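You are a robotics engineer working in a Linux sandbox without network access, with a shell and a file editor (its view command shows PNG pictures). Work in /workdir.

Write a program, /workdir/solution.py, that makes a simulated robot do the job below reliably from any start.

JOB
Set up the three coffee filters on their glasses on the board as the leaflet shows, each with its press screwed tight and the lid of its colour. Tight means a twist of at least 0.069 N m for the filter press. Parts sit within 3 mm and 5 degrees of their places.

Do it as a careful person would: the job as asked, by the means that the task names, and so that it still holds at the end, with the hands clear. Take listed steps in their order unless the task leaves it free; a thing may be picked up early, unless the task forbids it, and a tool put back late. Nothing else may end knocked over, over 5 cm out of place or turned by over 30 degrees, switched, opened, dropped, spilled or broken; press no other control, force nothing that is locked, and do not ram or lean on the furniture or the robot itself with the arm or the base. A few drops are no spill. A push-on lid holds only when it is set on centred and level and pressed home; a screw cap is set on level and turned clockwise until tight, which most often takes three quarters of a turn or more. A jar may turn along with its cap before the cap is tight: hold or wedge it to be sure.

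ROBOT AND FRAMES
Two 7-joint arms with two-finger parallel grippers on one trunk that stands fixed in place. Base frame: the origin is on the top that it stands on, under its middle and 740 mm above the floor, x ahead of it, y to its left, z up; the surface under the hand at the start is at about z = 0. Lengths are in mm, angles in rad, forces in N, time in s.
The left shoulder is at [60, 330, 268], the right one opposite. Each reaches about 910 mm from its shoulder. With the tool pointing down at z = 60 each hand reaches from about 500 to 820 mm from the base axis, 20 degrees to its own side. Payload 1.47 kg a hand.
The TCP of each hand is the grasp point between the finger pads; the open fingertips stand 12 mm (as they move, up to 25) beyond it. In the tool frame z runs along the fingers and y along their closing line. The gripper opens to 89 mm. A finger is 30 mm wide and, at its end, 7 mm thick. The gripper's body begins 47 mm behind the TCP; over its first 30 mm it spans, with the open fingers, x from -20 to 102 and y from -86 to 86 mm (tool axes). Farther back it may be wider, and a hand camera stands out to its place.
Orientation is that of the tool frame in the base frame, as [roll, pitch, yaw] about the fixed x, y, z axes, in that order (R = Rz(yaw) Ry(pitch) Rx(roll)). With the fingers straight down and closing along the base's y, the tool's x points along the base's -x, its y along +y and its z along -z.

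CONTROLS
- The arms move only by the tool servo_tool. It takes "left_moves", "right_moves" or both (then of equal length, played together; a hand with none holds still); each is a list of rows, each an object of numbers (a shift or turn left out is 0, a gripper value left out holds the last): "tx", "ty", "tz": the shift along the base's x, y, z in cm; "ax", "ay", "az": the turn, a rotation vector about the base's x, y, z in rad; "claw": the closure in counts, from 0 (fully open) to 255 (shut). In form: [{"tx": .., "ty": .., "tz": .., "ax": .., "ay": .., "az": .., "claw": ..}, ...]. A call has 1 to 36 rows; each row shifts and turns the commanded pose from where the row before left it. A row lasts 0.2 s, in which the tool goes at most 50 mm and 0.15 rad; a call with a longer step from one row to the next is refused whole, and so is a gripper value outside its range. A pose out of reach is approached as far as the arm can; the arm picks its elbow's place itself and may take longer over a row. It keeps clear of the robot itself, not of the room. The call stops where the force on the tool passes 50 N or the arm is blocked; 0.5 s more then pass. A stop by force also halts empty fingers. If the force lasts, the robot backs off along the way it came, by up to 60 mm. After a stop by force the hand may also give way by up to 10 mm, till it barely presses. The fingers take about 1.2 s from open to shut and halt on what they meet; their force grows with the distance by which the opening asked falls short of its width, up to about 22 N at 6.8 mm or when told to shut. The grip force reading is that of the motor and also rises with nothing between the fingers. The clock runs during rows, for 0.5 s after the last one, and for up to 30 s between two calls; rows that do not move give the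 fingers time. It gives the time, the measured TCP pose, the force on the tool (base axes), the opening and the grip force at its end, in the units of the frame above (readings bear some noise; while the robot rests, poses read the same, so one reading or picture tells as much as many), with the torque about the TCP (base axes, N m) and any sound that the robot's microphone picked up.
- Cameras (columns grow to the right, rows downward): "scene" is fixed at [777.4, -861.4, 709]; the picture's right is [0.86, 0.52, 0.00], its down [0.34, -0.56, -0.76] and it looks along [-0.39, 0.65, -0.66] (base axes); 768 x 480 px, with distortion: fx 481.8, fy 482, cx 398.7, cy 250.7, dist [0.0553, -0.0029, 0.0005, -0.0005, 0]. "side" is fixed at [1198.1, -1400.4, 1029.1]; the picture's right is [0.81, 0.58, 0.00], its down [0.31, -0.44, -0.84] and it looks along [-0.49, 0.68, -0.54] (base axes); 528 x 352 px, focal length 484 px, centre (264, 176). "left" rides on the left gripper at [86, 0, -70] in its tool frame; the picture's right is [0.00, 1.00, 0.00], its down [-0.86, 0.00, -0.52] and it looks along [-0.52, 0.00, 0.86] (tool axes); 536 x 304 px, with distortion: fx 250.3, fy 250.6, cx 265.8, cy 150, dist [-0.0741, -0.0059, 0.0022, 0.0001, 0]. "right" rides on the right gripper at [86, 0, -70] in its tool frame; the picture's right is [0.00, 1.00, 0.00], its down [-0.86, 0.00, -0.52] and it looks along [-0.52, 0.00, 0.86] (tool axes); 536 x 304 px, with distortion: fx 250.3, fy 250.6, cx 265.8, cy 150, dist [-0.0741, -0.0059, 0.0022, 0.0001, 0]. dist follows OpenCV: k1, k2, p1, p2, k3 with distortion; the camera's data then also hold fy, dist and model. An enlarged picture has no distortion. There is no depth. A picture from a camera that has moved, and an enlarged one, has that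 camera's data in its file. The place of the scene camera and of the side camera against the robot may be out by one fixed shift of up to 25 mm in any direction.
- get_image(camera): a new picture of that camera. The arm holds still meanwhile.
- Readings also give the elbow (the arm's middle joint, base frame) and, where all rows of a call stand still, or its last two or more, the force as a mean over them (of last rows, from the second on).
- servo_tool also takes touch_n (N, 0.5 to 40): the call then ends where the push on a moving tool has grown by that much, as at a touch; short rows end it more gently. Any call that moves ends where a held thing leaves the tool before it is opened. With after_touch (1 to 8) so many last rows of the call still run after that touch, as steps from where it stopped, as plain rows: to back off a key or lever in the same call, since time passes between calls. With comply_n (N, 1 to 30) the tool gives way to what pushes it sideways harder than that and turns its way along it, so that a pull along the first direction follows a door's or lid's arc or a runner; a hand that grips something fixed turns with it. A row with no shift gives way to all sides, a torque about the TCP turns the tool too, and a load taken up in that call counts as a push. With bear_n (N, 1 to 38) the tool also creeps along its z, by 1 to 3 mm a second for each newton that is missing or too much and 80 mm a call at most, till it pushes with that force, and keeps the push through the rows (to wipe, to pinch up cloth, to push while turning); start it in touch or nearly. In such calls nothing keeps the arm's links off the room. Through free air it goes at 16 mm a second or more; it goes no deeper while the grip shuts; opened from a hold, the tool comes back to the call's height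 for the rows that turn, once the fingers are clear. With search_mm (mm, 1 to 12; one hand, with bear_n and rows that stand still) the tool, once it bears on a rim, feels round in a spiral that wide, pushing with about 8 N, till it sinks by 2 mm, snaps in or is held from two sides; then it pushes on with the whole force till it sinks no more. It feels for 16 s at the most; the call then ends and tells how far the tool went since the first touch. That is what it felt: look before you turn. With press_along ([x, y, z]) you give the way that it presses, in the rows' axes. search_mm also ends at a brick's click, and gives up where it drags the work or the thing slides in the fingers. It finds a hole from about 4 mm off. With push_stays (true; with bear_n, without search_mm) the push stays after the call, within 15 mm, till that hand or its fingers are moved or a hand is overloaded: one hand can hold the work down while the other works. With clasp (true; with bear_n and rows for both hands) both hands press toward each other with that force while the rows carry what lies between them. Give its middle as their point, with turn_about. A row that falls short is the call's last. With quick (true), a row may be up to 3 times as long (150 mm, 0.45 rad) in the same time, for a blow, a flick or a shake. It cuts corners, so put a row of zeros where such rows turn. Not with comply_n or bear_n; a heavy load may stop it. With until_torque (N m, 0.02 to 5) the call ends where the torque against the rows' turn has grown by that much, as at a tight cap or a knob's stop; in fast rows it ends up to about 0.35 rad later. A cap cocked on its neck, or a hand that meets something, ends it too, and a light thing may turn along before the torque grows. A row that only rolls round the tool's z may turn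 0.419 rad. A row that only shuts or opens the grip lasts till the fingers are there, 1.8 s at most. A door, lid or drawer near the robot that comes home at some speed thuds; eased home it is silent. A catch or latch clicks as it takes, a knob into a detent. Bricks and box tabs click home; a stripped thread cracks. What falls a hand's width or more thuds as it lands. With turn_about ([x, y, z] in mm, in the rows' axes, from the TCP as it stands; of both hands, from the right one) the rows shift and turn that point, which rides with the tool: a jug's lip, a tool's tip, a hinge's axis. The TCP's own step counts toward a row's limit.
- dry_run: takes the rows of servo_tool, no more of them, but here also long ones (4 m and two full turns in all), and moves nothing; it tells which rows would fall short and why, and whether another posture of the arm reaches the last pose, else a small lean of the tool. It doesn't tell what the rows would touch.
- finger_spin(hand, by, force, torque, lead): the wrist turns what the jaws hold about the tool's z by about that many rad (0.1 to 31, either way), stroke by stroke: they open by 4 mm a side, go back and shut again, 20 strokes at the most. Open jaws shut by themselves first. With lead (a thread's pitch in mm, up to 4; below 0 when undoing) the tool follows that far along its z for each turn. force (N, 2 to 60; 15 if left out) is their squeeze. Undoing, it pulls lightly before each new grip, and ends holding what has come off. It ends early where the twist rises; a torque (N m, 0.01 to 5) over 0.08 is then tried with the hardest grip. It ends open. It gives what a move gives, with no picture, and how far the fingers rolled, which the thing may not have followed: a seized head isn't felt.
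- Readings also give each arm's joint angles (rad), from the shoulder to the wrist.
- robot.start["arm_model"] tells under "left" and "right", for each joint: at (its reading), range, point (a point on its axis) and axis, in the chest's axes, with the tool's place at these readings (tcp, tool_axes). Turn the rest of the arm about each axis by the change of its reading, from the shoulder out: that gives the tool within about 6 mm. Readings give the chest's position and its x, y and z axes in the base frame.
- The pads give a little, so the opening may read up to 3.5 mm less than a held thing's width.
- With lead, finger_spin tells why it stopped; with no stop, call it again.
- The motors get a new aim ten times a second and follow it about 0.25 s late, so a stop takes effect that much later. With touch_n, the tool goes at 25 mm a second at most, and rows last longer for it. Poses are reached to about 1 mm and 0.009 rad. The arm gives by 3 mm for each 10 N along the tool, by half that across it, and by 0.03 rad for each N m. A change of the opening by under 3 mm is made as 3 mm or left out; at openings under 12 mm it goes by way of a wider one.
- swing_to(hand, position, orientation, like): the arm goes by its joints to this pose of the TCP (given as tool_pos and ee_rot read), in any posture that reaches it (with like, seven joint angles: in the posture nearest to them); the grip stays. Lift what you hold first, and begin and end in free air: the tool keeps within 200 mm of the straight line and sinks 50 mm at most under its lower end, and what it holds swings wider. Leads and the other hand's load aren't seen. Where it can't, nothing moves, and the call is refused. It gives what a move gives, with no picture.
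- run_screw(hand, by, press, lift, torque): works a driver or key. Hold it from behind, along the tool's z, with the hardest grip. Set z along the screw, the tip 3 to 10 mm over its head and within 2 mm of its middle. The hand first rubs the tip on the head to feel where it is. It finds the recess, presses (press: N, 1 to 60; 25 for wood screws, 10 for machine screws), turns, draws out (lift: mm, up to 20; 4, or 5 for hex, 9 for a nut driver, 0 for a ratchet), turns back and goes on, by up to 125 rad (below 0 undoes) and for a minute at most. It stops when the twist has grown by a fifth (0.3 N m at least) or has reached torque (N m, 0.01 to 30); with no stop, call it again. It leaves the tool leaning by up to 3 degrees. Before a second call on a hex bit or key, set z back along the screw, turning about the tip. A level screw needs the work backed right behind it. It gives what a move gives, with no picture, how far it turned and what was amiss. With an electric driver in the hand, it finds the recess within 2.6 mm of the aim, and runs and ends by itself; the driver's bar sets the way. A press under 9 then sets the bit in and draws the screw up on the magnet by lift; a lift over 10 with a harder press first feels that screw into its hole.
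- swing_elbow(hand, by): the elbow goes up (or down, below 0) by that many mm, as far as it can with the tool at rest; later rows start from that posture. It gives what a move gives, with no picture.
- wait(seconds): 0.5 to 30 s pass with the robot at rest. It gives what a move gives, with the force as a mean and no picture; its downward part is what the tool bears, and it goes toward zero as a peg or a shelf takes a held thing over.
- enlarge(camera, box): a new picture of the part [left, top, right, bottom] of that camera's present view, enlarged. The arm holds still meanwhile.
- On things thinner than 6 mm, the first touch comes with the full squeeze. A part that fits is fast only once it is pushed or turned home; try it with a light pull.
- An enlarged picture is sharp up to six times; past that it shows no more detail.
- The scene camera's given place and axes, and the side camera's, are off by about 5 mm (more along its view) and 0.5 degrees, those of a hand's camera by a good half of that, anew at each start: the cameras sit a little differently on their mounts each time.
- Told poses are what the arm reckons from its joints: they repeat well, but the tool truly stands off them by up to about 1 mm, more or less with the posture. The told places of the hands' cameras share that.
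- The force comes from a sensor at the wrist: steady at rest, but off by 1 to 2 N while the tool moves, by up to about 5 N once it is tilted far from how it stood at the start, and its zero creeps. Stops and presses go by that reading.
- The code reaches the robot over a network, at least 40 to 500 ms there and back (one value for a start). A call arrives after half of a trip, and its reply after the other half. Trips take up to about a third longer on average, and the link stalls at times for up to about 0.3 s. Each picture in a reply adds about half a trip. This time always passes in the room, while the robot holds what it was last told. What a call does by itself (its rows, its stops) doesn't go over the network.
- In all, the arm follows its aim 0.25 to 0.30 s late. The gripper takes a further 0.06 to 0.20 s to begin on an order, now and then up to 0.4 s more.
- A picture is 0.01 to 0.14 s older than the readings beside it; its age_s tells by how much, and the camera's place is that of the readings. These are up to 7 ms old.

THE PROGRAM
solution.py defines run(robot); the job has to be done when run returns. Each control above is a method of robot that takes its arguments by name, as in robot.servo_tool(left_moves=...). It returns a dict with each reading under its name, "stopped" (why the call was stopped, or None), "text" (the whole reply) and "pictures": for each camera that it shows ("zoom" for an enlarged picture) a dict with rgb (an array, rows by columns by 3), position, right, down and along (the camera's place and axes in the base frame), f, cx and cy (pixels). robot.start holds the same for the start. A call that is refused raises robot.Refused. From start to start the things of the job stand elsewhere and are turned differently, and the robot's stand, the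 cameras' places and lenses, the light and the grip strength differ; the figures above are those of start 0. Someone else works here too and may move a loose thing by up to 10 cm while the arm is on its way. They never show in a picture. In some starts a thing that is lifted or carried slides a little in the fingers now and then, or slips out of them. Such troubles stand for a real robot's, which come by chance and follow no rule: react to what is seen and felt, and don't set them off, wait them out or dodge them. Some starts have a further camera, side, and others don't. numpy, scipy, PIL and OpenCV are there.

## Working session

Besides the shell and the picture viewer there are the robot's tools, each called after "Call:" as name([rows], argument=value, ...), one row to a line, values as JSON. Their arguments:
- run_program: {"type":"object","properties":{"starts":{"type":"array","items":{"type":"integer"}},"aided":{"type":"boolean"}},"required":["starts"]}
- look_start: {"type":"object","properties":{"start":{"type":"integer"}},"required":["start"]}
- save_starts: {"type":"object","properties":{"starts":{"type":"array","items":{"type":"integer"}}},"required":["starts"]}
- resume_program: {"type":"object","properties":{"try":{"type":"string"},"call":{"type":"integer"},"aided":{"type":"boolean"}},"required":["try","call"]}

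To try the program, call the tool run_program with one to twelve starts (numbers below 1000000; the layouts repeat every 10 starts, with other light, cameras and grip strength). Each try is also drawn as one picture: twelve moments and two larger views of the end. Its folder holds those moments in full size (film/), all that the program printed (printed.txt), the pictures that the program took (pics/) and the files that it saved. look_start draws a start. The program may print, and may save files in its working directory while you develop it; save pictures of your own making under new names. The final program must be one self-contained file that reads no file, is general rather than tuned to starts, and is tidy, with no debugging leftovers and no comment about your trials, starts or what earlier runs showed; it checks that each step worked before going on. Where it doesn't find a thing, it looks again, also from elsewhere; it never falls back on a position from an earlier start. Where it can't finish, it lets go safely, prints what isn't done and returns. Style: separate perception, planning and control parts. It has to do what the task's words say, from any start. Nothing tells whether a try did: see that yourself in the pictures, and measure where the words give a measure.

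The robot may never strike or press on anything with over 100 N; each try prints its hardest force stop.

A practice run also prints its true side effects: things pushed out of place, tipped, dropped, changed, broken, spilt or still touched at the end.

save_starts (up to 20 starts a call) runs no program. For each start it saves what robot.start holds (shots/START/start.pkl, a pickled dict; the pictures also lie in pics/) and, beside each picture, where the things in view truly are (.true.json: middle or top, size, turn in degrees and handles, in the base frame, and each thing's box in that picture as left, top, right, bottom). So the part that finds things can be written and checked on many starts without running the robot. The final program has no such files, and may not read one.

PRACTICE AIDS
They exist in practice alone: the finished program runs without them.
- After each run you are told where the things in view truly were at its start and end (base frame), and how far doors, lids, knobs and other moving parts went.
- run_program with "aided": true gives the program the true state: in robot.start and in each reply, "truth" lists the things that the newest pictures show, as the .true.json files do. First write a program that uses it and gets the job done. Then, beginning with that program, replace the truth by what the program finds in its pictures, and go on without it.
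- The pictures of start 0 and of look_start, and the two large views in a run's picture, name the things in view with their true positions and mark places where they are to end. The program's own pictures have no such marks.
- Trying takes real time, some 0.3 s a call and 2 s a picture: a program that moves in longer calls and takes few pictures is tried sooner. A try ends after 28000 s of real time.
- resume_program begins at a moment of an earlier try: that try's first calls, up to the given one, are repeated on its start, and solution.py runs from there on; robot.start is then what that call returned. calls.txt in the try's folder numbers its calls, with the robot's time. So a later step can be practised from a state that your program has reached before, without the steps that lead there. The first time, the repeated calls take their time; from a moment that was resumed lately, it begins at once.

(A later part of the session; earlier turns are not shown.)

```bash
cd /workdir && cat src/60_hand.py src/70_cell.py
```

```text
# ======================================================================================
# Control: one arm with its gripper and camera
# ======================================================================================

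class Trouble(Exception):
    """A step did not work out as planned."""


class Hand:
    MOST_ROWS = 36
    SAG_DOWN, SAG_OUT = 0.7, 0.17       # mm for each newton of a downward push

    def __init__(self, robot, side, readings):
        self.robot, self.side, self.readings = robot, side, readings
        self.arm = Arm(robot.start["arm_model"][side], np.array(robot.start["chest position"], float))
        self.mount_error = np.zeros(6)
        self.lens = robot.start["pictures"][side]
        self.aim, self.aim_axes = self.position, self.axes      # the commanded pose, which rows start from

    def reading(self, name):
        return np.array(self.readings[f"{self.side}_{name}"], float)

    @property
    def posture(self):
        return self.reading("joint angles")

    @property
    def position(self):
        return self.reading("tool_pos")

    @property
    def axes(self):
        return Rotation.from_euler("xyz", self.reading("ee_rot")).as_matrix()

    @property
    def gap(self):
        return float(self.reading("finger_gap"))

    def call(self, control, **arguments):
        try:
            reply = getattr(self.robot, control)(**arguments)
        except self.robot.Refused as refusal:
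            raise Trouble(f"{control} was refused: {refusal}") from None
        self.readings.update(reply)
        return reply

    def servo(self, rows, **options):
        """Plays rows, each a shift and a turn. Returns why the arm stopped early, or None."""
        moves = [dict(zip(("tx", "ty", "tz", "ax", "ay", "az"), map(float, (*shift / 10, *rotation))))
                 for shift, rotation in rows]
        for first in range(0, len(moves), self.MOST_ROWS):
            chunk = {f"{self.side}_moves": moves[first:first + self.MOST_ROWS]}
            if stopped := self.call("servo_tool", **chunk, **options)["stopped"]:
                break
        for shift, rotation in rows:
            self.aim, self.aim_axes = self.aim + shift, turn(rotation) @ self.aim_axes
        self.review_aim()
        return stopped

    def review_aim(self):
        """The reading scatters about the commanded pose; it is trusted only where the two clearly part."""
        off = self.position - self.aim
        self.aim = self.aim + np.where(np.abs(off) > 1.8, off, 0)
        if np.linalg.norm(turn_between(self.aim_axes, self.axes)) > 0.02:
            self.aim_axes = self.axes

    def rows_to(self, position, axes, speed):
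        shift = position - self.aim
        rotation = np.zeros(3) if axes is None else turn_between(self.aim_axes, axes)
        count = int(max(np.linalg.norm(shift) / (0.2 * speed), np.linalg.norm(rotation) / 0.1)) + 1
        return [(shift / count, rotation / count)] * count

    def glide(self, position, axes=None, speed=100):
        """Goes straight to a pose through free air."""
        stopped = self.servo(self.rows_to(position, axes, speed))
        if stopped or np.linalg.norm(position - self.position) > 6:
            raise Trouble(f"the {self.side} hand did not arrive: {stopped or 'out of reach'}")

    def back_off(self):
        """Draws back along the fingers and upward, as far as that is easy."""
        self.servo(self.rows_to(self.position + 30 * (UP - self.axes[:, 2]), None, 60), touch_n=8)

    def feel(self, position, force, speed):
        """Goes straight toward a point. Returns whether it touched something on the way."""
        stopped = self.servo(self.rows_to(position, None, speed), touch_n=force)
        if stopped and "as much as was asked" not in stopped:
            raise Trouble(f"the {self.side} hand was stopped: {stopped}")
        return bool(stopped)

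    def swing(self, route):
        """Goes by straight joint paths through these postures, and comes to rest."""
        for posture in route:
            self.swing_to(posture)
        if route:
            self.call("wait", seconds=0.5)
            self.review_aim()

    def swing_to(self, posture):
        """A stretch that the robot refuses as a whole is done in halves."""
        position, axes = self.arm.pose(posture)
        try:
            stopped = self.call("swing_to", hand=self.side, position=position.tolist(), like=posture.tolist(),
                                orientation=Rotation.from_matrix(axes).as_euler("xyz").tolist())["stopped"]
        except Trouble:
            if travel(self.posture, posture) < 0.2:
                return self.glide(position, axes)
            self.swing_to((self.posture + posture) / 2)
            return self.swing_to(posture)
        self.aim, self.aim_axes = (self.position, self.axes) if stopped else (position, axes)
        if stopped:
            raise Trouble(f"the {self.side} arm was stopped: {stopped}")

    def set_gap(self, gap):
        gap = min(gap, FULL_GAP)
        if abs(gap - self.gap) > 2:
            self.call("servo_tool", **{f"{self.side}_moves": [{"claw": round(255 * (1 - gap / FULL_GAP))}]})

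    def picture(self):
        return View(self.call("get_image", camera=self.side)["pictures"][self.side], self.mount_error)

    def close_up(self, points):
        """An enlarged picture of these points."""
        right, down, along = CAMERA_AXES @ self.axes.T
        whole = View({**self.lens, "position": self.position + self.axes @ CAMERA_IN_TOOL,
                      "right": right, "down": down, "along": along}, self.mount_error)
        pixels = np.clip(whole.project(points), 0, whole.size)
        low, high = pixels.min(0), pixels.max(0)
        if min(high - low) < 16:
            return self.picture()
        reply = self.call("enlarge", camera=self.side, box=[int(x) for x in (*low, *high)])
        return View(reply["pictures"]["zoom"], self.mount_error)

    def fingers(self):
        """The hand's body as far as its own camera may see it."""
        spheres = hand_spheres(self.gap)
        spheres = spheres[(spheres[:, 0] < 40) & (spheres[:, 2] > -90)]
        return balls(self.position + spheres[:, :3] @ self.axes.T, spheres[:, 3])

    def press_and_turn(self, point, force, angle, step, torque):
        """From a light touch at this point, presses down, turns clockwise and eases off again.

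        Returns how far it turned and whether the twist grew by this torque. The arm sags outward
        under the push, so the push grows in stages and the tool is steered back over the point.
        """
        still, steered = np.zeros(3), np.zeros(3)
        inward = unit((self.arm.shoulder - point) * FLAT)
        stages = int(np.ceil(force / 9))
        for stage in range(1, stages + 1 + (stages > 1)):
            shift = (point - self.position) * FLAT + (stage <= stages) * self.SAG_OUT * force / stages * inward
            self.servo([(shift / 2, still)] * 2 + [(still, still)], bear_n=force * min(stage / stages, 1))
            steered += shift
        before, count = self.axes, int(np.ceil(angle / step))
        stopped = self.servo([(still, -angle / count * UP)] * count, bear_n=force, until_torque=torque)
        if stopped and "torque" not in stopped:
            raise Trouble(f"the {self.side} hand was stopped: {stopped}")
        turned = (0.3 - turn_between(before, self.axes)[2]) % (2 * np.pi) - 0.3
        if not stopped:
            self.servo([((self.SAG_DOWN * force * UP - steered) / 3, still)] * 3)
        return turned, bool(stopped)

    def roll_back(self, position, angle):
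        count = int(abs(angle) / 0.4) + 1
        self.glide(position)
        self.servo([(np.zeros(3), angle / count * UP)] * count)


# ======================================================================================
# Control: both arms in the room
# ======================================================================================

class Team:
    """Moves the hands among the known things and takes their pictures."""

    def __init__(self, robot):
        readings = dict(robot.start)
        self.hands = {side: Hand(robot, side, readings) for side in HANDS}
        self.busy = HANDS[0]
        filled = []
        for hand in self.hands.values():
            centres, radii = hand.arm.bulk(hand.posture[None])
            filled.append(centres[0, :, None] + radii[:, None, None] * heading(np.arange(12) * np.pi / 6))
        table = table_outline([View(picture) for picture in robot.start["pictures"].values()])
        self.world = World(table, np.reshape(filled, (-1, 3)))
        self.planner = Planner(self.world, {side: hand.arm for side, hand in self.hands.items()})

    def partner(self, hand):
        return self.hands[other(hand.side)]

    def postures(self):
        return {side: hand.posture for side, hand in self.hands.items()}

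    def rests(self):
        return {side: self.planner.rest(side, hand.posture) for side, hand in self.hands.items()}

    def route(self, hand, posture, hold=None):
        space = self.planner.space(hand.side, self.partner(hand).posture, hand.gap, hold)
        return [] if travel(hand.posture, posture) < 0.03 else space.route(hand.posture, posture)

    def go(self, hand, posture, hold=None):
        route = self.route(hand, posture, hold)
        if route is None:
            raise Trouble(f"the {hand.side} arm has no free way")
        hand.swing(route)

    def engage(self, side, rests):
        """Gives the table to this hand."""
        self.busy = side
        self.go(self.hands[other(side)], rests[other(side)])
        return self.hands[side]

    def rise(self, height):
        for hand in self.hands.values():
            if hand.position[2] < height:
                hand.glide(hand.position * FLAT + height * UP)

    def picture(self, hand):
        """A wide view in which all but the table and its loose things is masked."""
        view = hand.picture()
        view.shade([hand.fingers(), upright_cylinder(hand.arm.shoulder, BASE_RADIUS, BASE_TOP), *MAST,
                    *self.planner.other_arm(hand.side, self.partner(hand).posture)])
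        return view

    def close_up(self, hand, thing, behind=(), held=None):
        """An enlarged view of a thing, in which what may hide it is masked."""
        view = hand.close_up(thing.middle + 1.35 * (skin(thing) - thing.middle))
        near = [another for another in self.world.things() if another is not thing and another not in behind
                and np.linalg.norm(another.foot - thing.foot) < 160]
        bodies = [hand.fingers(), *MAST, *(body for another in near for body in solid(another))]
        if held:
            heights = np.linspace(0, held.shape.height, 9)
            bodies.append(balls(held.at(heights), held.shape.radius_at(np.clip(heights, 1, heights[-1] - 1))))
        view.shade(bodies)
        return view


class Survey:
    """Finds the leaflet, the board and the parts with the hands' cameras."""
    TILTS = np.radians([10, 31, 52])

    def __init__(self, team):
        self.team, self.world = team, team.world
        self.views = []

    def look(self, hands, targets, distance, gain, tilts=TILTS):
        """A view from the reachable place that gain(cameras, axes, side) rates best."""
        options = []
        for hand in hands:
            q, cameras, axes = self.team.planner.viewpoints(
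                hand.side, self.team.partner(hand).posture, np.atleast_2d(targets), distance, tilts)
            if len(q):
                merits = gain(cameras, axes, hand.side) - 0.08 * travel(hand.posture, q) - 0.1 * np.abs(q[:, 2])
                options += [(merit, hand, posture) for merit, posture in zip(merits, q)]
        for _, hand, posture in sorted(options, key=lambda option: -option[0])[:8]:
            if (route := self.team.route(hand, posture)) is not None:
                hand.set_gap(FULL_GAP)
                hand.swing(route)
                self.views.append(self.team.picture(hand))
                return self.views[-1]
        return None

    def explore(self, ground, need):
        """Looks at those points of the table that need it most, and lowers their need."""
        def shown(cameras, axes):
            local = (ground - cameras[:, None]) @ axes.transpose(0, 2, 1)
            x, y = local[..., 0] / local[..., 2], local[..., 1] / local[..., 2]
            near = np.linalg.norm(ground - cameras[:, None], axis=-1) < 1.5 * cameras[:, None, 2]
            return (np.abs(x) < 0.85) & (y > -0.52) & (y < 0.25) & near & (local[..., 2] > 0)

        def gain(cameras, axes, side):
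            worth = shown(cameras, axes) * need
            merit, partner = worth.sum(1) / 3, self.team.hands[other(side)]
            for i in np.argsort(-merit)[:40]:
                seen = np.nonzero(worth[i])[0]
                merit[i] = need[seen] @ self.team.planner.in_sight(side, partner.posture, cameras[i], ground[seen])
            return merit / np.sort(need)[-250:].sum() * 3

        targets, left = [], need.copy()
        for _ in range(8):
            targets.append(ground[np.argmax(left)])
            left *= np.linalg.norm(ground - targets[-1], axis=1) > 130
        view = self.look(self.team.hands.values(), np.array(targets), 300 + max(self.world.unknown_below, 120), gain)
        need *= np.where(shown(view.position[None], view.axes[None])[0] & view.sees(ground), 0.3, 0.9) if view else (
            np.where(left > 0, 1, 0.3))
        return view

    def table_points(self):
        ground = ground_grid(30).reshape(-1, 3)
        return ground[within(self.world.table, ground, 20)]

    def locate(self, pattern, facing, accept):
        """A pattern's pose, from a view of its own. facing(pose) gives the point to aim at and its normal."""
        ground = self.table_points()
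        need, tried = np.ones(len(ground)), []
        for attempt in range(12):
            scene = View(self.team.hands[self.team.busy].call("get_image", camera="scene")["pictures"]["scene"])
            pose, score = max((pattern.find(views) for views in ([scene], self.views) if views), key=lambda f: f[1])
            if score < 0.3 or attempt % 3 == 2:
                self.explore(ground, need)
                continue
            point, normal = facing(pose)

            def gain(cameras, axes, _):
                return -axes[:, 2] @ normal - sum(np.linalg.norm(cameras - place, axis=1) < 120 for place in tried)

            view = self.look(self.team.hands.values(), point, 400, gain, np.radians([-30, -10, 10, 31, 52]))
            if view:
                tried.append(view.position)
                pose, score = pattern.find([view])
                if score > 0.45 and (result := accept(view, pose)):
                    return result
        raise Trouble("the leaflet or the board was not found")

    def find_leaflet(self):
        """Returns the colours that the leaflet shows, from its left to its right."""
        def facing(pose):
            self.world.leaflet = Leaflet(pose * FLAT, pose[2])
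            return self.world.leaflet.at(40, 110), self.world.leaflet.normal

        def accept(view, pose):
            facing(pose)
            return read_colours(view, self.world.leaflet)

        colours = self.locate(LEAFLET_PATTERN, facing, accept)
        self.world.unknown_below = GLASS.height + 10
        for view in self.views:
            view.shade(self.world.tall_bodies())
        return colours

    def find_board(self, colours):
        def accept(view, pose):
            along = heading(pose[2]) * np.sign(np.cos(pose[2] - self.world.leaflet.yaw))
            rings = [measure(view, Thing(RING, "gold", pose * FLAT + i * RING_SPACING * along + RING.seat * UP), 12)
                     for i in (-1, 0, 1)]
            return all(rings) and rings

        rings = self.locate(BOARD_PATTERN, lambda pose: (pose * FLAT + RING.seat * UP, UP), accept)
        self.world.stations = [Station([ring], colour) for ring, colour in zip(rings, colours)]

    def calibrate(self, side):
        """Mends one camera's place from views of the rings that differ as much as they can."""
        hand, views = self.team.engage(side, self.team.rests()), []
        rings = [station.ring for station in self.world.stations]

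        def gain(cameras, axes, _):
            apart = [np.linalg.norm(turn_between(view.axes, axes), axis=1) for view in views]
            return np.min(apart + [np.full(len(axes), 1.4)], 0)

        for distance in (300, 210, 210, 300, 210, 260, 260, 350, 350):
            views += filter(None, [self.look([hand], rings[1].top, distance, gain, np.radians([0, 31, 55]))])
            if len(views) >= 5 and (found := calibrate(views, rings)):
                for station, ring in zip(self.world.stations, found):
                    station.stack[0] = ring
                return
        raise Trouble(f"the {side} camera could not be calibrated on the board")

    def mask(self, view):
        stacks = [body for station in self.world.stations for thing in station.stack for body in solid(thing)]
        view.shade(self.world.tall_bodies() + self.world.board() + stacks)
        return view

    def find_parts(self):
        """Looks over the table till every part that is not yet in place has been seen well."""
        world = self.world
        wanted = Counter((shape, station.colour if (shape, station.colour) in KINDS else "pale")
                         for station in world.stations for shape in STEPS if not station.holds(shape))
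        ground, chart = self.table_points(), Chart(world.table)
        need = 0.02 + np.exp(-np.sum((ground - world.stations[1].ring.foot) ** 2, 1) / 450 ** 2)
        world.unknown_below = GLASS.height + 10
        for _ in range(16):
            while self.views:
                chart.add(self.mask(self.views.pop()))
            missing, world.loose = wanted.copy(), []
            need = np.minimum(need, 0.3 ** chart.looks_at(ground))
            for thing, score, looks in chart.parts():
                if missing[thing.shape, thing.colour] <= 0:
                    continue
                if score > 0.5 and looks > 1.4:
                    missing[thing.shape, thing.colour] -= 1
                    world.loose.append(thing)
                elif looks < 2.5:
                    need[np.argmin(np.linalg.norm(ground - thing.foot, axis=1))] += 30 * score ** 2
            if not +missing:
                break
            self.explore(ground, need)
        world.unknown_below = 0

    def unchanged(self, hand):
        """Whether a fresh view from this hand shows the loose things where they are believed to be."""
        chart = Chart(self.world.table)
        chart.add(self.mask(self.team.picture(hand)))
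        seen = chart.parts(0.2)
        for thing, score, looks in seen:
            if score > 0.6 and not any(np.linalg.norm(thing.foot - known.foot) < 16 for known in self.world.loose):
                return False
        return all(chart.looks_at(known.foot) < 0.9 or any(overlap(thing, known) for thing, _, _ in seen)
                   for known in self.world.loose)
```

```bash
cd /workdir && cat src/80_job.py; cat dev/hook.py dev/brief.sh dev/ed.py
```

```text
# ======================================================================================
# The job
# ======================================================================================

@dataclass
class Load:
    """A part in a hand: its hold at the grasp, and the hold that the picture suggested at that moment."""
    hand: Hand
    part: Thing
    hold: Hold
    looked: Hold
    match: float


def see_hold(view, hold, reach):
    """The hold that a hand's picture of its own load suggests, and how well it matches."""
    position, axes = tool_pose_of(view)
    x, y, z = axes.T
    pads = position + (fingertip_reach(hold.shape.width) - hold.shape.grip_depth) * z
    found, match = fit(view, hold.thing("", position, axes), [(x, reach), (y, 1), (z, reach)], [(y, 0.025 * reach)], pads)
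    return Hold.of(found, position, axes), match


class Job:
    MOST_SETBACKS = 4
    RUN_FORCE, RUN_TORQUE = 9, 0.035
    TIGHT_FORCES, TIGHT_TORQUE = (27, 32, 36), 0.11
    THREAD_TURN = 3.25 * 2 * np.pi

    def __init__(self, robot):
        self.team = Team(robot)
        self.world, self.planner, self.survey = self.team.world, self.team.planner, Survey(self.team)
        self.load = None

    def run(self):
        self.team.rise(380)
        self.survey.find_board(self.survey.find_leaflet())
        for side in HANDS:
            self.survey.calibrate(side)
        self.survey.find_parts()
        setbacks = 0
        while step := self.next_step():
            try:
                step()
                setbacks = 0
                self.planner.failures.clear()
            except Trouble as trouble:
                setbacks += 1
                print(f"Setback: {trouble}")
                if setbacks > self.MOST_SETBACKS:
                    raise
                self.let_go()
                self.survey.find_parts()

    def next_step(self):
        """The leaflet's order: all glasses, all cups, all presses, each screwed tight, then all lids."""
        for shape in STEPS:
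            for station in self.world.stations:
                if shape is PRESS and station.holds(PRESS) and not station.tight:
                    return partial(self.screw, station)
            if waiting := [station for station in self.world.stations if not station.holds(shape)]:
                return partial(self.transfer, shape, waiting)
        return None

    def transfer(self, shape, stations):
        """Sets one part of this shape in its place; far parts and far stations come first."""
        def remoteness(thing):
            return -min(np.linalg.norm(thing.foot - hand.arm.shoulder) for hand in self.team.hands.values())

        parts = sorted((part for part in self.world.loose if part.shape is shape), key=remoteness)
        moves = [(part, station) for station in sorted(stations, key=lambda station: remoteness(station.ring))
                 for part in parts if part.colour in ("pale", station.colour)]
        if not moves:
            raise Trouble(f"a {shape.name} is missing")
        rests = self.team.rests()
        plan = self.planner.transfer(moves, self.team.postures(), rests, self.team.busy)
        if not plan:
            raise Trouble(f"no {shape.name} can be reached")
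        pick, station = plan
        self.planner.failures[pick.side, pick.hold.tilt] += 1
        hand = self.team.engage(pick.side, rests)
        self.take(hand, pick)
        self.put(station)

    def take(self, hand, pick):
        part, hold = pick.part, pick.hold

        def aim(reach):
            found = measure(self.team.close_up(hand, part), part, reach)
            if not found:
                raise Trouble(f"the {part} is not where it was")
            part.foot = found.foot
            return hold.tool_pose(part.foot, pick.yaw)

        hand.set_gap(open_gap(part.shape))
        self.team.go(hand, pick.posture)
        if not self.survey.unchanged(hand):
            raise Trouble("things on the table have moved")
        position, axes = hold.tool_pose(part.foot, pick.yaw)
        hand.glide(position - standoff(hold) * axes[:, 2], axes)
        position, axes = aim(12)
        hand.glide(position - standoff(hold) * axes[:, 2])
        if hand.feel(position, 5, 25):
            raise Trouble(f"the fingers met something on the way to the {part}")
        position, axes = aim(6)
        if np.linalg.norm(position - hand.position) > 1.2:
            hand.glide(position)
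        hand.set_gap(0)
        if abs(hand.gap - part.shape.width) > 3:
            raise Trouble(f"the {part} is not between the fingers as it should be")
        view = self.team.close_up(hand, part)
        hold = Hold.of(measure(view, part, 3) or part, *tool_pose_of(view))
        self.load = Load(hand, part, hold, *see_hold(view, hold, 2))
        self.world.loose.remove(part)
        hand.glide(hand.aim + UNSEAT * UP, speed=40)
        hand.glide(hand.aim + pick.lift)

    def present_hold(self):
        """The hold at the grasp, moved by as much as the part has since slid in the picture."""
        load = self.load
        hand, hold = load.hand, load.hold
        if abs(hand.gap - hold.shape.width) > 4:
            raise Trouble(f"the {load.part} has slipped out")
        view = self.team.close_up(hand, hold.thing("", hand.position, hand.axes))
        looks, match = see_hold(view, load.looked, 2)
        if match < 0.85 * load.match:
            looks, match = max((looks, match), see_hold(view, load.looked, 10), key=lambda found: found[1])
        if match < 0.6 * load.match:
            raise Trouble(f"the {load.part} cannot be made out in the fingers")
        slid, tipped = looks.foot - load.looked.foot, looks.tilt - load.looked.tilt
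        if np.linalg.norm(slid * [1, 0, 0.7]) < 1.2 and abs(tipped) < 0.03:
            return hold
        return Hold(hold.shape, hold.tilt + tipped, hold.foot + slid * [1, 0, 1])

    def put(self, station):
        hand, part, hold = self.load.hand, self.load.part, self.load.hold
        shape, socket = part.shape, station.socket
        place = self.planner.place(hand.side, hand.posture, self.team.partner(hand).posture, hold,
                                   station.seat(shape), station.stack)
        if not place:
            raise Trouble(f"the {part} cannot be brought to its place")
        self.team.go(hand, place.posture, hold)
        lookout = hand.position
        for _ in range(3):
            hold = self.present_hold()
            held = hold.thing("", hand.position, hand.axes)
            found = measure(self.team.close_up(hand, socket, station.stack, held), socket, 7)
            if not found:
                raise Trouble(f"the {socket} is not where it was")
            socket.foot = found.foot
            position, axes = hold.tool_pose(station.seat(shape), place.yaw)
            above = position + (place.hover - shape.seat) * UP
            hand.glide(above, axes)
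            hand.glide(position + (socket.top[2] - shape.seat + 6) * UP, axes, 70)
            touched = hand.feel(position - 6 * UP, 3, 10)
            if touched and abs(hand.position[2] - position[2]) < 3:
                break
            hand.glide(above)
            hand.glide(lookout)
        else:
            raise Trouble(f"the {part} does not go into its place")
        hand.set_gap(release_gap(shape))
        self.load = None
        station.stack.append(replace(part, foot=station.seat(shape)))
        hand.glide(above)
        self.check_top(hand, station)

    def check_top(self, hand, station):
        top = station.stack[-1]
        behind = [] if top.shape is PRESS else station.stack
        found = measure(self.team.close_up(hand, top, behind), top, 6)
        if not found or np.linalg.norm(found.foot - top.foot) > 3:
            raise Trouble(f"the {top} does not sit in its place")
        top.foot = found.foot

    def screw(self, station):
        """Runs the press down its thread and tightens it, with the shut fingertips on its knob.

        The push that drives the knob also keeps the cup from turning along on its glass.
        """
        rests, press = self.team.rests(), station.stack[-1]
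        plans = [(side, self.planner.turning(side, self.team.hands[side].posture, rests[other(side)], station))
                 for side in (self.team.busy, other(self.team.busy))]
        side, plan = max(plans, key=lambda entry: min(entry[1][2], 3) if entry[1] else 0)
        if not plan:
            raise Trouble("no hand can turn this press")
        hand, (posture, yaw, stroke) = self.team.engage(side, rests), plan
        hand.set_gap(0)
        self.team.go(hand, posture)
        cup = measure(self.team.close_up(hand, station.socket, station.stack), station.socket, 7)
        if not cup:
            raise Trouble(f"the {station.socket} is not where it was")
        press.foot = np.append(cup.foot[:2], PRESS.seat)
        knob = press.top + fingertip_reach(0) * UP
        hand.glide(knob + 4 * UP, tool_axes(yaw, 0))
        run, seated, forces = 0.0, False, list(self.TIGHT_FORCES)
        while forces and not station.tight:
            if np.linalg.norm((hand.position - knob) * FLAT) > 1.2:
                hand.glide(knob + 4 * UP, tool_axes(yaw, 0))
            if not hand.feel(knob - 8 * UP, 3, 10):
                raise Trouble("the press's knob was not felt")
            station.knob_height = max(station.knob_height, hand.position[2])
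            down = hand.position[2] < station.knob_height - 1.2
            if seated:
                turned, firm = hand.press_and_turn(knob, forces.pop(0), min(stroke, 1.2), 0.04, self.TIGHT_TORQUE)
                station.tight, seated = firm and down, False
            else:
                turned, firm = hand.press_and_turn(knob, self.RUN_FORCE, stroke, 0.35, self.RUN_TORQUE)
                run += max(turned, 1)
                seated = (firm and run > self.THREAD_TURN / 2) or run > self.THREAD_TURN
            hand.roll_back(knob + 4 * UP, 0 if station.tight else turned)
        hand.glide(knob + TURNING_HOVER * UP)
        if not station.tight:
            raise Trouble("the press does not come tight")

    def let_go(self):
        """Sets down what is held and gets the hand clear."""
        hand = self.team.hands[self.team.busy]
        if self.load and hand.gap > self.load.part.shape.width / 2:
            self.set_down()
        self.load = None
        hand.set_gap(max(hand.gap + 10, 30))
        hand.back_off()

    def set_down(self):
        """Puts the held part back where it came from."""
        hand, part, hold = self.load.hand, self.load.part, self.load.hold
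        hand.back_off()
        place = self.planner.place(hand.side, hand.posture, self.team.partner(hand).posture, hold, part.foot * FLAT)
        if not place:
            raise Trouble(f"the {part} cannot be set down")
        self.team.go(hand, place.posture, hold)
        position, axes = hold.tool_pose(part.foot * FLAT, place.yaw)
        hand.glide(position + place.hover * UP, axes)
        hand.glide(position + 20 * UP)
        hand.feel(position - 12 * UP, 3, 15)

    def clear_away(self):
        self.team.engage(other(self.team.busy), self.team.rests())


def run(robot):
    job = Job(robot)
    try:
        job.run()
    except Trouble as trouble:
        print(f"Stopped: {trouble}")
    job.clear_away()


# ---- development logging ----
import builtins, pickle, time, traceback, sys
np.set_printoptions(precision=1, suppress=True, linewidth=220)
OUT = open('out.txt', 'w'); LOG = []; STATE = {'t': 0, 'truth': [], 'n': 0}; FITS = []; T0 = time.process_time()
def log(*a): builtins.print('%3d %5.1f' % (STATE['n'], STATE['t']), *a, file=OUT, flush=True)
def print(*a): log('PRINT', *a); builtins.print('t=%.0f' % STATE['t'], *a)
_call = Hand.call
def call(self, control, **k):
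    STATE['n'] += 1
    try: r = _call(self, control, **k)
    except Trouble as e: log('REFUSED', e, k, self.posture.round(2).tolist()); raise
    STATE['t'] = r.get('time_s', STATE['t'])
    if 'truth' in r and control in ('get_image', 'enlarge'): STATE['truth'] = r['truth']
    LOG.append((self.side, control, k, {a: b for a, b in r.items() if a != 'pictures'}))
    if control in ('servo_tool', 'swing_to'):
        extra = [l for l in r['text'].split('\n') if not l.startswith(('left', 'right', 'chest', 'time_s', 'stopped'))]
        log('  ', self.side[0], control[:5], {a: b for a, b in k.items() if a.endswith(('_n', 'torque'))} or '', self.position, 'F', self.reading('ft_force'), 'Tz %.2f' % self.reading('wrist_torque')[2], 'gap', self.gap, (r['stopped'] or '')[:110], extra or '')
    return r
Hand.call = call
def true_of(thing):
    c = [t for t in STATE['truth'] if t['name'].endswith(thing.shape.name)]
    if not c: return ''
    t = min(c, key=lambda t: np.linalg.norm(np.array(t['centre']) - thing.middle))
    return 'err %s tilt %s' % (thing.middle - t['centre'], t['tilt'])
_fit = fit
def fit(view, thing, shifts, tilts=(), pivot=None):
    f, m = _fit(view, thing, shifts, tilts, pivot)
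    if thing.shape is not RING or view.lens[0] == 0: log('fit', 'HELD' if tilts else '', thing, 'moved', f.foot - thing.foot, 'tilt %.1f' % np.degrees(np.arccos(min(1, f.axis[2]))), 'match %.2f' % m, true_of(f))
    FITS.append(dict(n=STATE['n'], view={a: b for a, b in vars(view).items() if a not in ('rgb', 'light', 'paint')} | {'mount_error': view.mount_error.copy()}, shape=thing.shape.name, foot=thing.foot, axis=thing.axis, found=(f.foot, f.axis), match=m, shifts=shifts, tilts=tilts, pivot=pivot, truth=STATE['truth']))
    return f, m
_cal = calibrate
def calibrate(views, rings):
    r = _cal(views, rings); e = views[0].mount_error
    log('calib', e[:3], np.degrees(e[3:]).round(2).tolist(), r and [x.foot[:2] for x in r], [t['centre'] for t in STATE['truth'] if 'board' in t['name']]); return r
calibrate_ = calibrate
def wrap_method(cls, name, after=None):
    f = getattr(cls, name)
    def g(self, *a, **k):
        log('>>', name, *[x for x in a if isinstance(x, (str, Thing))], 'cpu %.0f' % (time.process_time() - T0))
        r = f(self, *a, **k)
        if after: after(self, r, *a)
        return r
    setattr(cls, name, g)
wrap_method(Survey, 'find_leaflet', lambda s, r: log(r, s.world.leaflet))
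wrap_method(Survey, 'find_board'); wrap_method(Survey, 'calibrate'); wrap_method(Survey, 'explore')
wrap_method(Survey, 'find_parts', lambda s, r: log('parts', [(str(t), t.foot[:2].tolist()) for t in s.world.loose]))
wrap_method(Job, 'transfer'); wrap_method(Job, 'put'); wrap_method(Job, 'screw'); wrap_method(Job, 'let_go'); wrap_method(Job, 'present_hold', lambda s, r: r is not s.load.hold and log('SLID', r.foot - s.load.hold.foot, np.degrees(r.tilt - s.load.hold.tilt)))
wrap_method(Job, 'take', lambda s, r, hand, pick: log('took', pick.part, hand.side, 'tilt %.0f merit %.0f' % (np.degrees(pick.hold.tilt), pick.merit)))
_parts = Chart.parts
def parts(self, least=0.3):
    r = _parts(self, least); log('chart', ' | '.join('%s %d,%d %.2f/%.1f' % (t, *t.foot[:2], s, l) for t, s, l in r if s > 0.4)); return r
Chart.parts = parts
_run = run
def run(robot):
    try: _run(robot)
    except BaseException: log(traceback.format_exc()); raise
    finally:
        log('end cpu %.0f' % (time.process_time() - T0)); pickle.dump((LOG, FITS), open('log.pkl', 'wb'))
#!/bin/bash
for d in "$@"; do echo "== $d"; grep -E "took|SLID|leant|PRINT|REFUSED|Trace|Error|end cpu" $d/out.txt | cut -c1-150 | awk '/took/{printf "%s%s:%s/%s/%s ", $(NF-5), ($(NF-6)=="took"?"":"-" $(NF-6)), substr($(NF-4),1,1), $(NF-2), $NF; next} {print ""; print}' | grep -v '^$'; done
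def edit(p,*pairs):
    p='/workdir/src/'+p; s=open(p).read()
    for a,b in pairs:
        assert s.count(a)==1,(p,a,s.count(a))
        s=s.replace(a,b)
    open(p,'w').write(s)
def between(p,a,b,new):
    p='/workdir/src/'+p; s=open(p).read(); assert s.count(a)==1,(p,a,s.count(a)); i=s.index(a); j=s.index(b,i) if b else len(s)
    open(p,'w').write(s[:i]+new+s[j:])
```

Call:
run_program(starts=[1,2,4,5], aided=true)

```text
start 1: the program ran to its end; ended at 437 s after 241 calls; force stops 0; side effects: none; picture: runs/025_start1/film.png
truly, at the start (base frame, mm): serving board middle [401.0, 47.0, 14.0], turned 173.0 degrees; small glass middle [556.0, -150.0, 38.0], turned -170.0 degrees; red filter cup middle [96.0, -85.0, 27.0], turned 176.0 degrees; red filter lid middle [626.0, -58.0, 21.0], turned 178.0 degrees; small glass middle [684.0, -164.0, 38.0], turned 147.0 degrees; gold filter cup middle [-24.0, -125.0, 27.0], turned 155.0 degrees; gold filter lid middle [647.0, 70.0, 21.0], turned 178.0 degrees; small glass middle [809.0, -166.0, 38.0], turned -179.0 degrees; blue filter cup middle [261.0, -132.0, 27.0], turned 148.0 degrees; blue filter lid middle [769.0, 29.0, 21.0], turned -171.0 degrees; filter press middle [173.0, 74.0, 23.0], turned 157.0 degrees; filter press middle [113.0, -1.0, 23.0], turned -142.0 degrees; filter press middle [89.0, 69.0, 23.0], turned 174.0 degrees; leaflet middle [515.0, -332.0, 133.0], turned -178.0 degrees
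truly, at the end (base frame, mm): serving board middle [401.0, 47.0, 14.0], turned 173.0 degrees; small glass middle [307.0, 59.0, 58.0], turned -134.0 degrees; red filter cup middle [498.0, 35.0, 116.0], turned 69.0 degrees; red filter lid middle [626.0, -58.0, 21.0], turned 178.0 degrees; small glass middle [402.0, 47.0, 58.0], turned -177.0 degrees; gold filter cup middle [-76.0, -100.0, 27.0], turned 156.0 degrees; gold filter lid middle [647.0, 70.0, 21.0], turned 178.0 degrees; small glass middle [497.0, 35.0, 58.0], turned -84.0 degrees; blue filter cup middle [308.0, 59.0, 116.0], turned 100.0 degrees; blue filter lid middle [769.0, 29.0, 21.0], turned -171.0 degrees; filter press middle [173.0, 74.0, 23.0], turned 157.0 degrees; filter press middle [113.0, -1.0, 23.0], turned -142.0 degrees; filter press middle [89.0, 69.0, 23.0], turned 174.0 degrees; leaflet middle [515.0, -332.0, 133.0], turned -178.0 degrees
t=280 Setback: the gold cup is not where it was
t=310 Setback: no cup can be reached
t=343 Setback: no cup can be reached
t=381 Setback: no cup can be reached
t=420 Setback: no cup can be reached
t=420 Stopped: no cup can be reached

start 2: the program ran to its end; ended at 1132 s after 730 calls; force stops 0; side effects: none; picture: runs/025_start2/film.png
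truly, at the start (base frame, mm): serving board middle [383.0, -20.0, 14.0], turned -180.0 degrees; small glass middle [604.0, -128.0, 38.0], turned 174.0 degrees; red filter cup middle [140.0, -189.0, 27.0], turned -151.0 degrees; red filter lid middle [661.0, 105.0, 21.0], turned -162.0 degrees; small glass middle [709.0, -105.0, 38.0], turned 174.0 degrees; gold filter cup middle [5.0, -155.0, 27.0], turned -147.0 degrees; gold filter lid middle [667.0, -1.0, 21.0], turned 152.0 degrees; small glass middle [798.0, -125.0, 38.0], turned -143.0 degrees; blue filter cup middle [129.0, -86.0, 27.0], turned 157.0 degrees; blue filter lid middle [815.0, 63.0, 21.0], turned 173.0 degrees; filter press middle [178.0, 2.0, 23.0], turned -151.0 degrees; filter press middle [146.0, 122.0, 23.0], turned 174.0 degrees; filter press middle [17.0, 117.0, 23.0], turned -166.0 degrees; leaflet middle [507.0, -324.0, 133.0], turned -165.0 degrees
truly, at the end (base frame, mm): serving board middle [384.0, -20.0, 14.0], turned -180.0 degrees; small glass middle [290.0, -19.0, 58.0], turned -134.0 degrees; red filter cup middle [480.0, -18.0, 116.0], turned 70.0 degrees; red filter lid middle [480.0, -17.0, 158.0], turned 138.0 degrees; small glass middle [385.0, -18.0, 58.0], turned -61.0 degrees; gold filter cup middle [385.0, -18.0, 116.0], turned 51.0 degrees; gold filter lid middle [385.0, -19.0, 158.0], turned -124.0 degrees; small glass middle [480.0, -18.0, 58.0], turned 164.0 degrees; blue filter cup middle [290.0, -18.0, 116.0], turned 130.0 degrees; blue filter lid middle [290.0, -18.0, 158.0], turned -151.0 degrees; filter press middle [480.0, -18.0, 134.0], turned 163.0 degrees; filter press middle [385.0, -18.0, 134.0], turned 93.0 degrees; filter press middle [290.0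, -18.0, 134.0], turned -173.0 degrees; leaflet middle [507.0, -324.0, 133.0], turned -165.0 degrees
t=478 Setback: the press does not come tight
t=755 Setback: the press does not come tight

start 4: the program ran to its end; ended at 896 s after 674 calls; force stops 0; side effects: none; picture: runs/025_start4/film.png
truly, at the start (base frame, mm): serving board middle [382.0, 43.0, 14.0], turned -175.0 degrees; small glass middle [607.0, -169.0, 38.0], turned 163.0 degrees; red filter cup middle [137.0, -159.0, 27.0], turned -177.0 degrees; red filter lid middle [735.0, 99.0, 21.0], turned 164.0 degrees; small glass middle [698.0, -180.0, 38.0], turned -168.0 degrees; gold filter cup middle [26.0, -129.0, 27.0], turned 162.0 degrees; gold filter lid middle [625.0, -11.0, 21.0], turned -164.0 degrees; small glass middle [726.0, -84.0, 38.0], turned -167.0 degrees; blue filter cup middle [285.0, -92.0, 27.0], turned -171.0 degrees; blue filter lid middle [751.0, -2.0, 21.0], turned -155.0 degrees; filter press middle [165.0, 1.0, 23.0], turned -161.0 degrees; filter press middle [83.0, -27.0, 23.0], turned 170.0 degrees; filter press middle [70.0, 126.0, 23.0], turned -163.0 degrees; leaflet middle [387.0, -338.0, 133.0], turned -174.0 degrees
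truly, at the end (base frame, mm): serving board middle [383.0, 43.0, 14.0], turned -175.0 degrees; small glass middle [289.0, 36.0, 58.0], turned -81.0 degrees; red filter cup middle [480.0, 52.0, 116.0], turned -108.0 degrees; red filter lid middle [480.0, 53.0, 158.0], turned 80.0 degrees; small glass middle [384.0, 43.0, 58.0], turned -126.0 degrees; gold filter cup middle [385.0, 43.0, 116.0], turned -129.0 degrees; gold filter lid middle [386.0, 44.0, 158.0], turned 88.0 degrees; small glass middle [479.0, 53.0, 58.0], turned 166.0 degrees; blue filter cup middle [289.0, 36.0, 116.0], turned 141.0 degrees; blue filter lid middle [290.0, 36.0, 158.0], turned 61.0 degrees; filter press middle [480.0, 52.0, 134.0], turned -62.0 degrees; filter press middle [289.0, 36.0, 134.0], turned 129.0 degrees; filter press middle [385.0, 43.0, 134.0], turned 76.0 degrees; leaflet middle [387.0, -338.0, 133.0], turned -174.0 degrees
t=560 Setback: the press does not come tight

start 5: the program ran to its end; ended at 842 s after 522 calls; force stops 0; side effects: none; picture: runs/025_start5/film.png
truly, at the start (base frame, mm): serving board middle [396.0, -35.0, 14.0], turned -155.0 degrees; small glass middle [612.0, -95.0, 38.0], turned -164.0 degrees; red filter cup middle [178.0, -162.0, 27.0], turned -172.0 degrees; red filter lid middle [741.0, 103.0, 21.0], turned -169.0 degrees; small glass middle [712.0, -62.0, 38.0], turned 163.0 degrees; gold filter cup middle [14.0, -208.0, 27.0], turned -178.0 degrees; gold filter lid middle [495.0, 140.0, 21.0], turned -158.0 degrees; small glass middle [812.0, -84.0, 38.0], turned -171.0 degrees; blue filter cup middle [181.0, -54.0, 27.0], turned 173.0 degrees; blue filter lid middle [828.0, 71.0, 21.0], turned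 148.0 degrees; filter press middle [200.0, 62.0, 23.0], turned 173.0 degrees; filter press middle [97.0, -7.0, 23.0], turned 148.0 degrees; filter press middle [-3.0, -110.0, 23.0], turned -142.0 degrees; leaflet middle [439.0, -325.0, 133.0], turned -178.0 degrees
truly, at the end (base frame, mm): serving board middle [396.0, -35.0, 14.0], turned -155.0 degrees; small glass middle [310.0, -77.0, 58.0], turned 167.0 degrees; red filter cup middle [482.0, 4.0, 116.0], turned -64.0 degrees; red filter lid middle [481.0, 4.0, 158.0], turned -133.0 degrees; small glass middle [397.0, -36.0, 58.0], turned -143.0 degrees; gold filter cup middle [397.0, -36.0, 116.0], turned -101.0 degrees; gold filter lid middle [397.0, -36.0, 158.0], turned 129.0 degrees; small glass middle [481.0, 4.0, 58.0], turned 150.0 degrees; blue filter cup middle [309.0, -77.0, 116.0], turned 154.0 degrees; blue filter lid middle [308.0, -77.0, 158.0], turned 29.0 degrees; filter press middle [397.0, -36.0, 134.0], turned 163.0 degrees; filter press middle [482.0, 4.0, 134.0], turned -109.0 degrees; filter press middle [309.0, -77.0, 134.0], turned -105.0 degrees; leaflet middle [439.0, -325.0, 133.0], turned -178.0 degrees
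```

```bash
cd /workdir && dev/brief.sh runs/025_*; grep -nE "PRINT|parts|chart" runs/025_start1/out.txt | cut -c1-260 | tail -30
```

```text
== runs/025_start1
glass:r/15/20 
 71 106.3 SLID [ 2.   0.  -2.3] -1.7904931097838162
glass:r/0/22 glass:r/0/22 cup-red:r/15/19 cup-blue:r/0/20 
182 280.1 PRINT Setback: the gold cup is not where it was
199 310.3 PRINT Setback: no cup can be reached
212 343.3 PRINT Setback: no cup can be reached
225 381.0 PRINT Setback: no cup can be reached
239 420.3 PRINT Setback: no cup can be reached
239 420.3 PRINT Stopped: no cup can be reached
241 436.7 end cpu 105
== runs/025_start2
glass:r/15/21 glass:r/0/21 glass:r/0/21 cup-red:r/30/19 cup-gold:r/42/19 cup-blue:r/0/19 press:r/0/22 
310 477.9 PRINT Setback: the press does not come tight
press:r/0/21 
483 754.9 PRINT Setback: the press does not come tight
press:r/30/21 lid-red:l/0/21 lid-gold:l/0/21 lid-blue:l/30/21 
730 1131.4 end cpu 40
== runs/025_start4
glass:r/15/22 glass:r/0/21 glass:r/0/21 cup-red:r/15/20 cup-gold:l/42/20 cup-blue:l/0/21 press:l/0/22 press:l/15/19 
415 559.7 PRINT Setback: the press does not come tight
press:l/-30/2 
525 698.9 SLID [-1.3  0.   1.1] -3.312412253100068
lid-red:l/15/21 lid-gold:l/0/21 lid-blue:l/15/21 
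674 895.5 end cpu 39
== runs/025_start5
glass:r/30/21 glass:r/0/21 
 98 147.3 SLID [-0.5  0.   2.7] -1.0742958658702915
glass:r/0/21 
122 181.8 SLID [-0.5  0.   2.5] -0.9847712103810964
cup-red:r/15/20 cup-blue:l/0/20 cup-gold:l/-30/8 press:l/30/13 press:l/0/21 press:l/52/19 lid-red:l/15/21 
460 754.2 SLID [0.5 0.  0.1] -2.417165698208155
lid-gold:l/0/22 lid-blue:l/30/21 
513 826.9 SLID [-1.   0.   1.7] -0.3580986219567696
522 841.9 end cpu 38
198:192 296.6 chart press 176,72 0.85/1.9 | press 116,-4 0.82/1.6 | press 92,68 0.78/1.7 | blue lid 768,28 0.78/1.0 | gold cup -72,-100 0.76/0.8 | red lid 628,-60 0.75/1.0 | gold lid 640,68 0.59/1.0 | glass 128,284 0.40/1.2
201:195 301.3 chart press 176,72 0.85/1.9 | press 116,-4 0.82/1.6 | blue lid 768,28 0.81/2.0 | red lid 628,-60 0.80/2.0 | press 92,68 0.78/1.7 | gold cup -72,-100 0.76/0.8 | gold lid 644,68 0.66/2.0 | glass 1048,112 0.42/0.6 | glass 128,284 0.40/1.2
205:199 310.3 chart press 116,-4 0.87/2.4 | press 176,72 0.85/1.9 | gold cup -72,-100 0.83/1.8 | blue lid 768,28 0.81/2.0 | red lid 628,-60 0.80/2.0 | press 92,68 0.78/1.7 | gold lid 644,68 0.66/2.0 | glass 1048,112 0.42/0.6
206:199 310.3 parts [('press', [116.0, -4.0]), ('press', [176.0, 72.0]), ('gold cup', [-72.0, -100.0]), ('blue lid', [768.0, 28.0]), ('red lid', [628.0, -60.0]), ('press', [92.0, 68.0]), ('gold lid', [644.0, 68.0])]
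208:199 310.3 PRINT Setback: no cup can be reached
211:200 326.0 >> find_parts cpu 54
212:200 326.0 chart 
215:203 329.9 chart blue lid 768,28 0.80/1.0 | red lid 628,-60 0.76/1.0 | press 176,76 0.72/0.9 | press 92,68 0.63/0.7 | gold lid 644,68 0.62/1.0 | press 120,0 0.62/0.6
218:206 334.5 chart press 176,72 0.85/1.9 | press 92,68 0.81/1.7 | press 116,-4 0.81/1.6 | blue lid 768,28 0.80/1.0 | red lid 628,-60 0.76/1.0 | gold cup -72,-100 0.76/0.8 | gold lid 644,68 0.62/1.0
221:209 338.7 chart press 176,72 0.85/1.9 | blue lid 768,28 0.82/2.0 | red lid 628,-60 0.81/2.0 | press 92,68 0.81/1.7 | press 116,-4 0.81/1.6 | gold cup -72,-100 0.76/0.8 | gold lid 644,68 0.68/2.0 | glass 1040,112 0.41/0.5
224:212 343.3 chart press 176,72 0.89/2.9 | press 92,68 0.87/2.7 | press 112,-4 0.86/2.6 | gold cup -76,-100 0.85/1.5 | blue lid 768,28 0.82/2.0 | red lid 628,-60 0.81/2.0 | gold lid 644,68 0.68/2.0 | glass 1040,112 0.41/0.5
225:212 343.3 parts [('press', [176.0, 72.0]), ('press', [92.0, 68.0]), ('press', [112.0, -4.0]), ('gold cup', [-76.0, -100.0]), ('blue lid', [768.0, 28.0]), ('red lid', [628.0, -60.0]), ('gold lid', [644.0, 68.0])]
227:212 343.3 PRINT Setback: no cup can be reached
230:213 362.9 >> find_parts cpu 72
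231:213 362.9 chart 
234:216 367.2 chart blue lid 768,28 0.79/1.0 | red lid 628,-60 0.76/1.0 | press 172,72 0.71/0.9 | press 120,0 0.68/0.6 | gold lid 640,68 0.60/1.0 | press 92,68 0.60/0.7
237:219 371.7 chart press 176,72 0.84/1.9 | press 116,-4 0.83/1.6 | press 92,68 0.79/1.7 | blue lid 768,28 0.79/1.0 | gold cup -72,-100 0.76/0.8 | red lid 628,-60 0.76/1.0 | gold lid 640,68 0.60/1.0
240:222 376.5 chart press 176,72 0.84/1.9 | press 116,-4 0.83/1.6 | blue lid 768,24 0.81/2.0 | red lid 628,-60 0.81/2.0 | press 92,68 0.79/1.7 | gold cup -72,-100 0.76/0.8 | gold lid 644,68 0.66/1.9
243:225 381.0 chart press 172,72 0.88/2.9 | press 112,-4 0.86/2.6 | press 92,68 0.86/2.7 | gold cup -76,-100 0.86/1.5 | blue lid 768,24 0.81/2.0 | red lid 628,-60 0.81/2.0 | gold lid 644,68 0.66/1.9
244:225 381.0 parts [('press', [172.0, 72.0]), ('press', [112.0, -4.0]), ('press', [92.0, 68.0]), ('gold cup', [-76.0, -100.0]), ('blue lid', [768.0, 24.0]), ('red lid', [628.0, -60.0]), ('gold lid', [644.0, 68.0])]
246:225 381.0 PRINT Setback: no cup can be reached
249:226 399.5 >> find_parts cpu 89
250:226 399.5 chart 
253:229 403.7 chart blue lid 768,28 0.77/1.0 | red lid 628,-60 0.76/1.0 | press 176,72 0.75/0.9 | press 120,0 0.68/0.6 | press 92,68 0.62/0.7 | gold lid 644,64 0.60/1.0 | glass 40,56 0.40/0.6
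256:232 407.4 chart press 176,72 0.86/1.9 | press 116,-4 0.83/1.6 | press 92,68 0.81/1.7 | blue lid 768,28 0.77/1.0 | gold cup -72,-100 0.76/0.8 | red lid 628,-60 0.76/1.0 | gold lid 644,64 0.60/1.0
259:235 411.5 chart press 176,72 0.86/1.9 | press 116,-4 0.83/1.6 | blue lid 768,24 0.81/2.0 | press 92,68 0.81/1.7 | red lid 628,-60 0.80/2.0 | gold cup -72,-100 0.76/0.8 | gold lid 644,68 0.66/1.9
263:239 420.3 chart press 176,72 0.89/2.9 | press 116,0 0.85/2.6 | press 92,68 0.85/2.7 | gold cup -72,-100 0.84/1.4 | red lid 628,-60 0.84/3.0 | blue lid 768,24 0.81/2.0 | gold lid 644,68 0.66/1.9
264:239 420.3 parts [('press', [176.0, 72.0]), ('press', [116.0, 0.0]), ('press', [92.0, 68.0]), ('gold cup', [-72.0, -100.0]), ('red lid', [628.0, -60.0]), ('blue lid', [768.0, 24.0]), ('gold lid', [644.0, 68.0])]
266:239 420.3 PRINT Setback: no cup can be reached
267:239 420.3 PRINT Stopped: no cup can be reached
```

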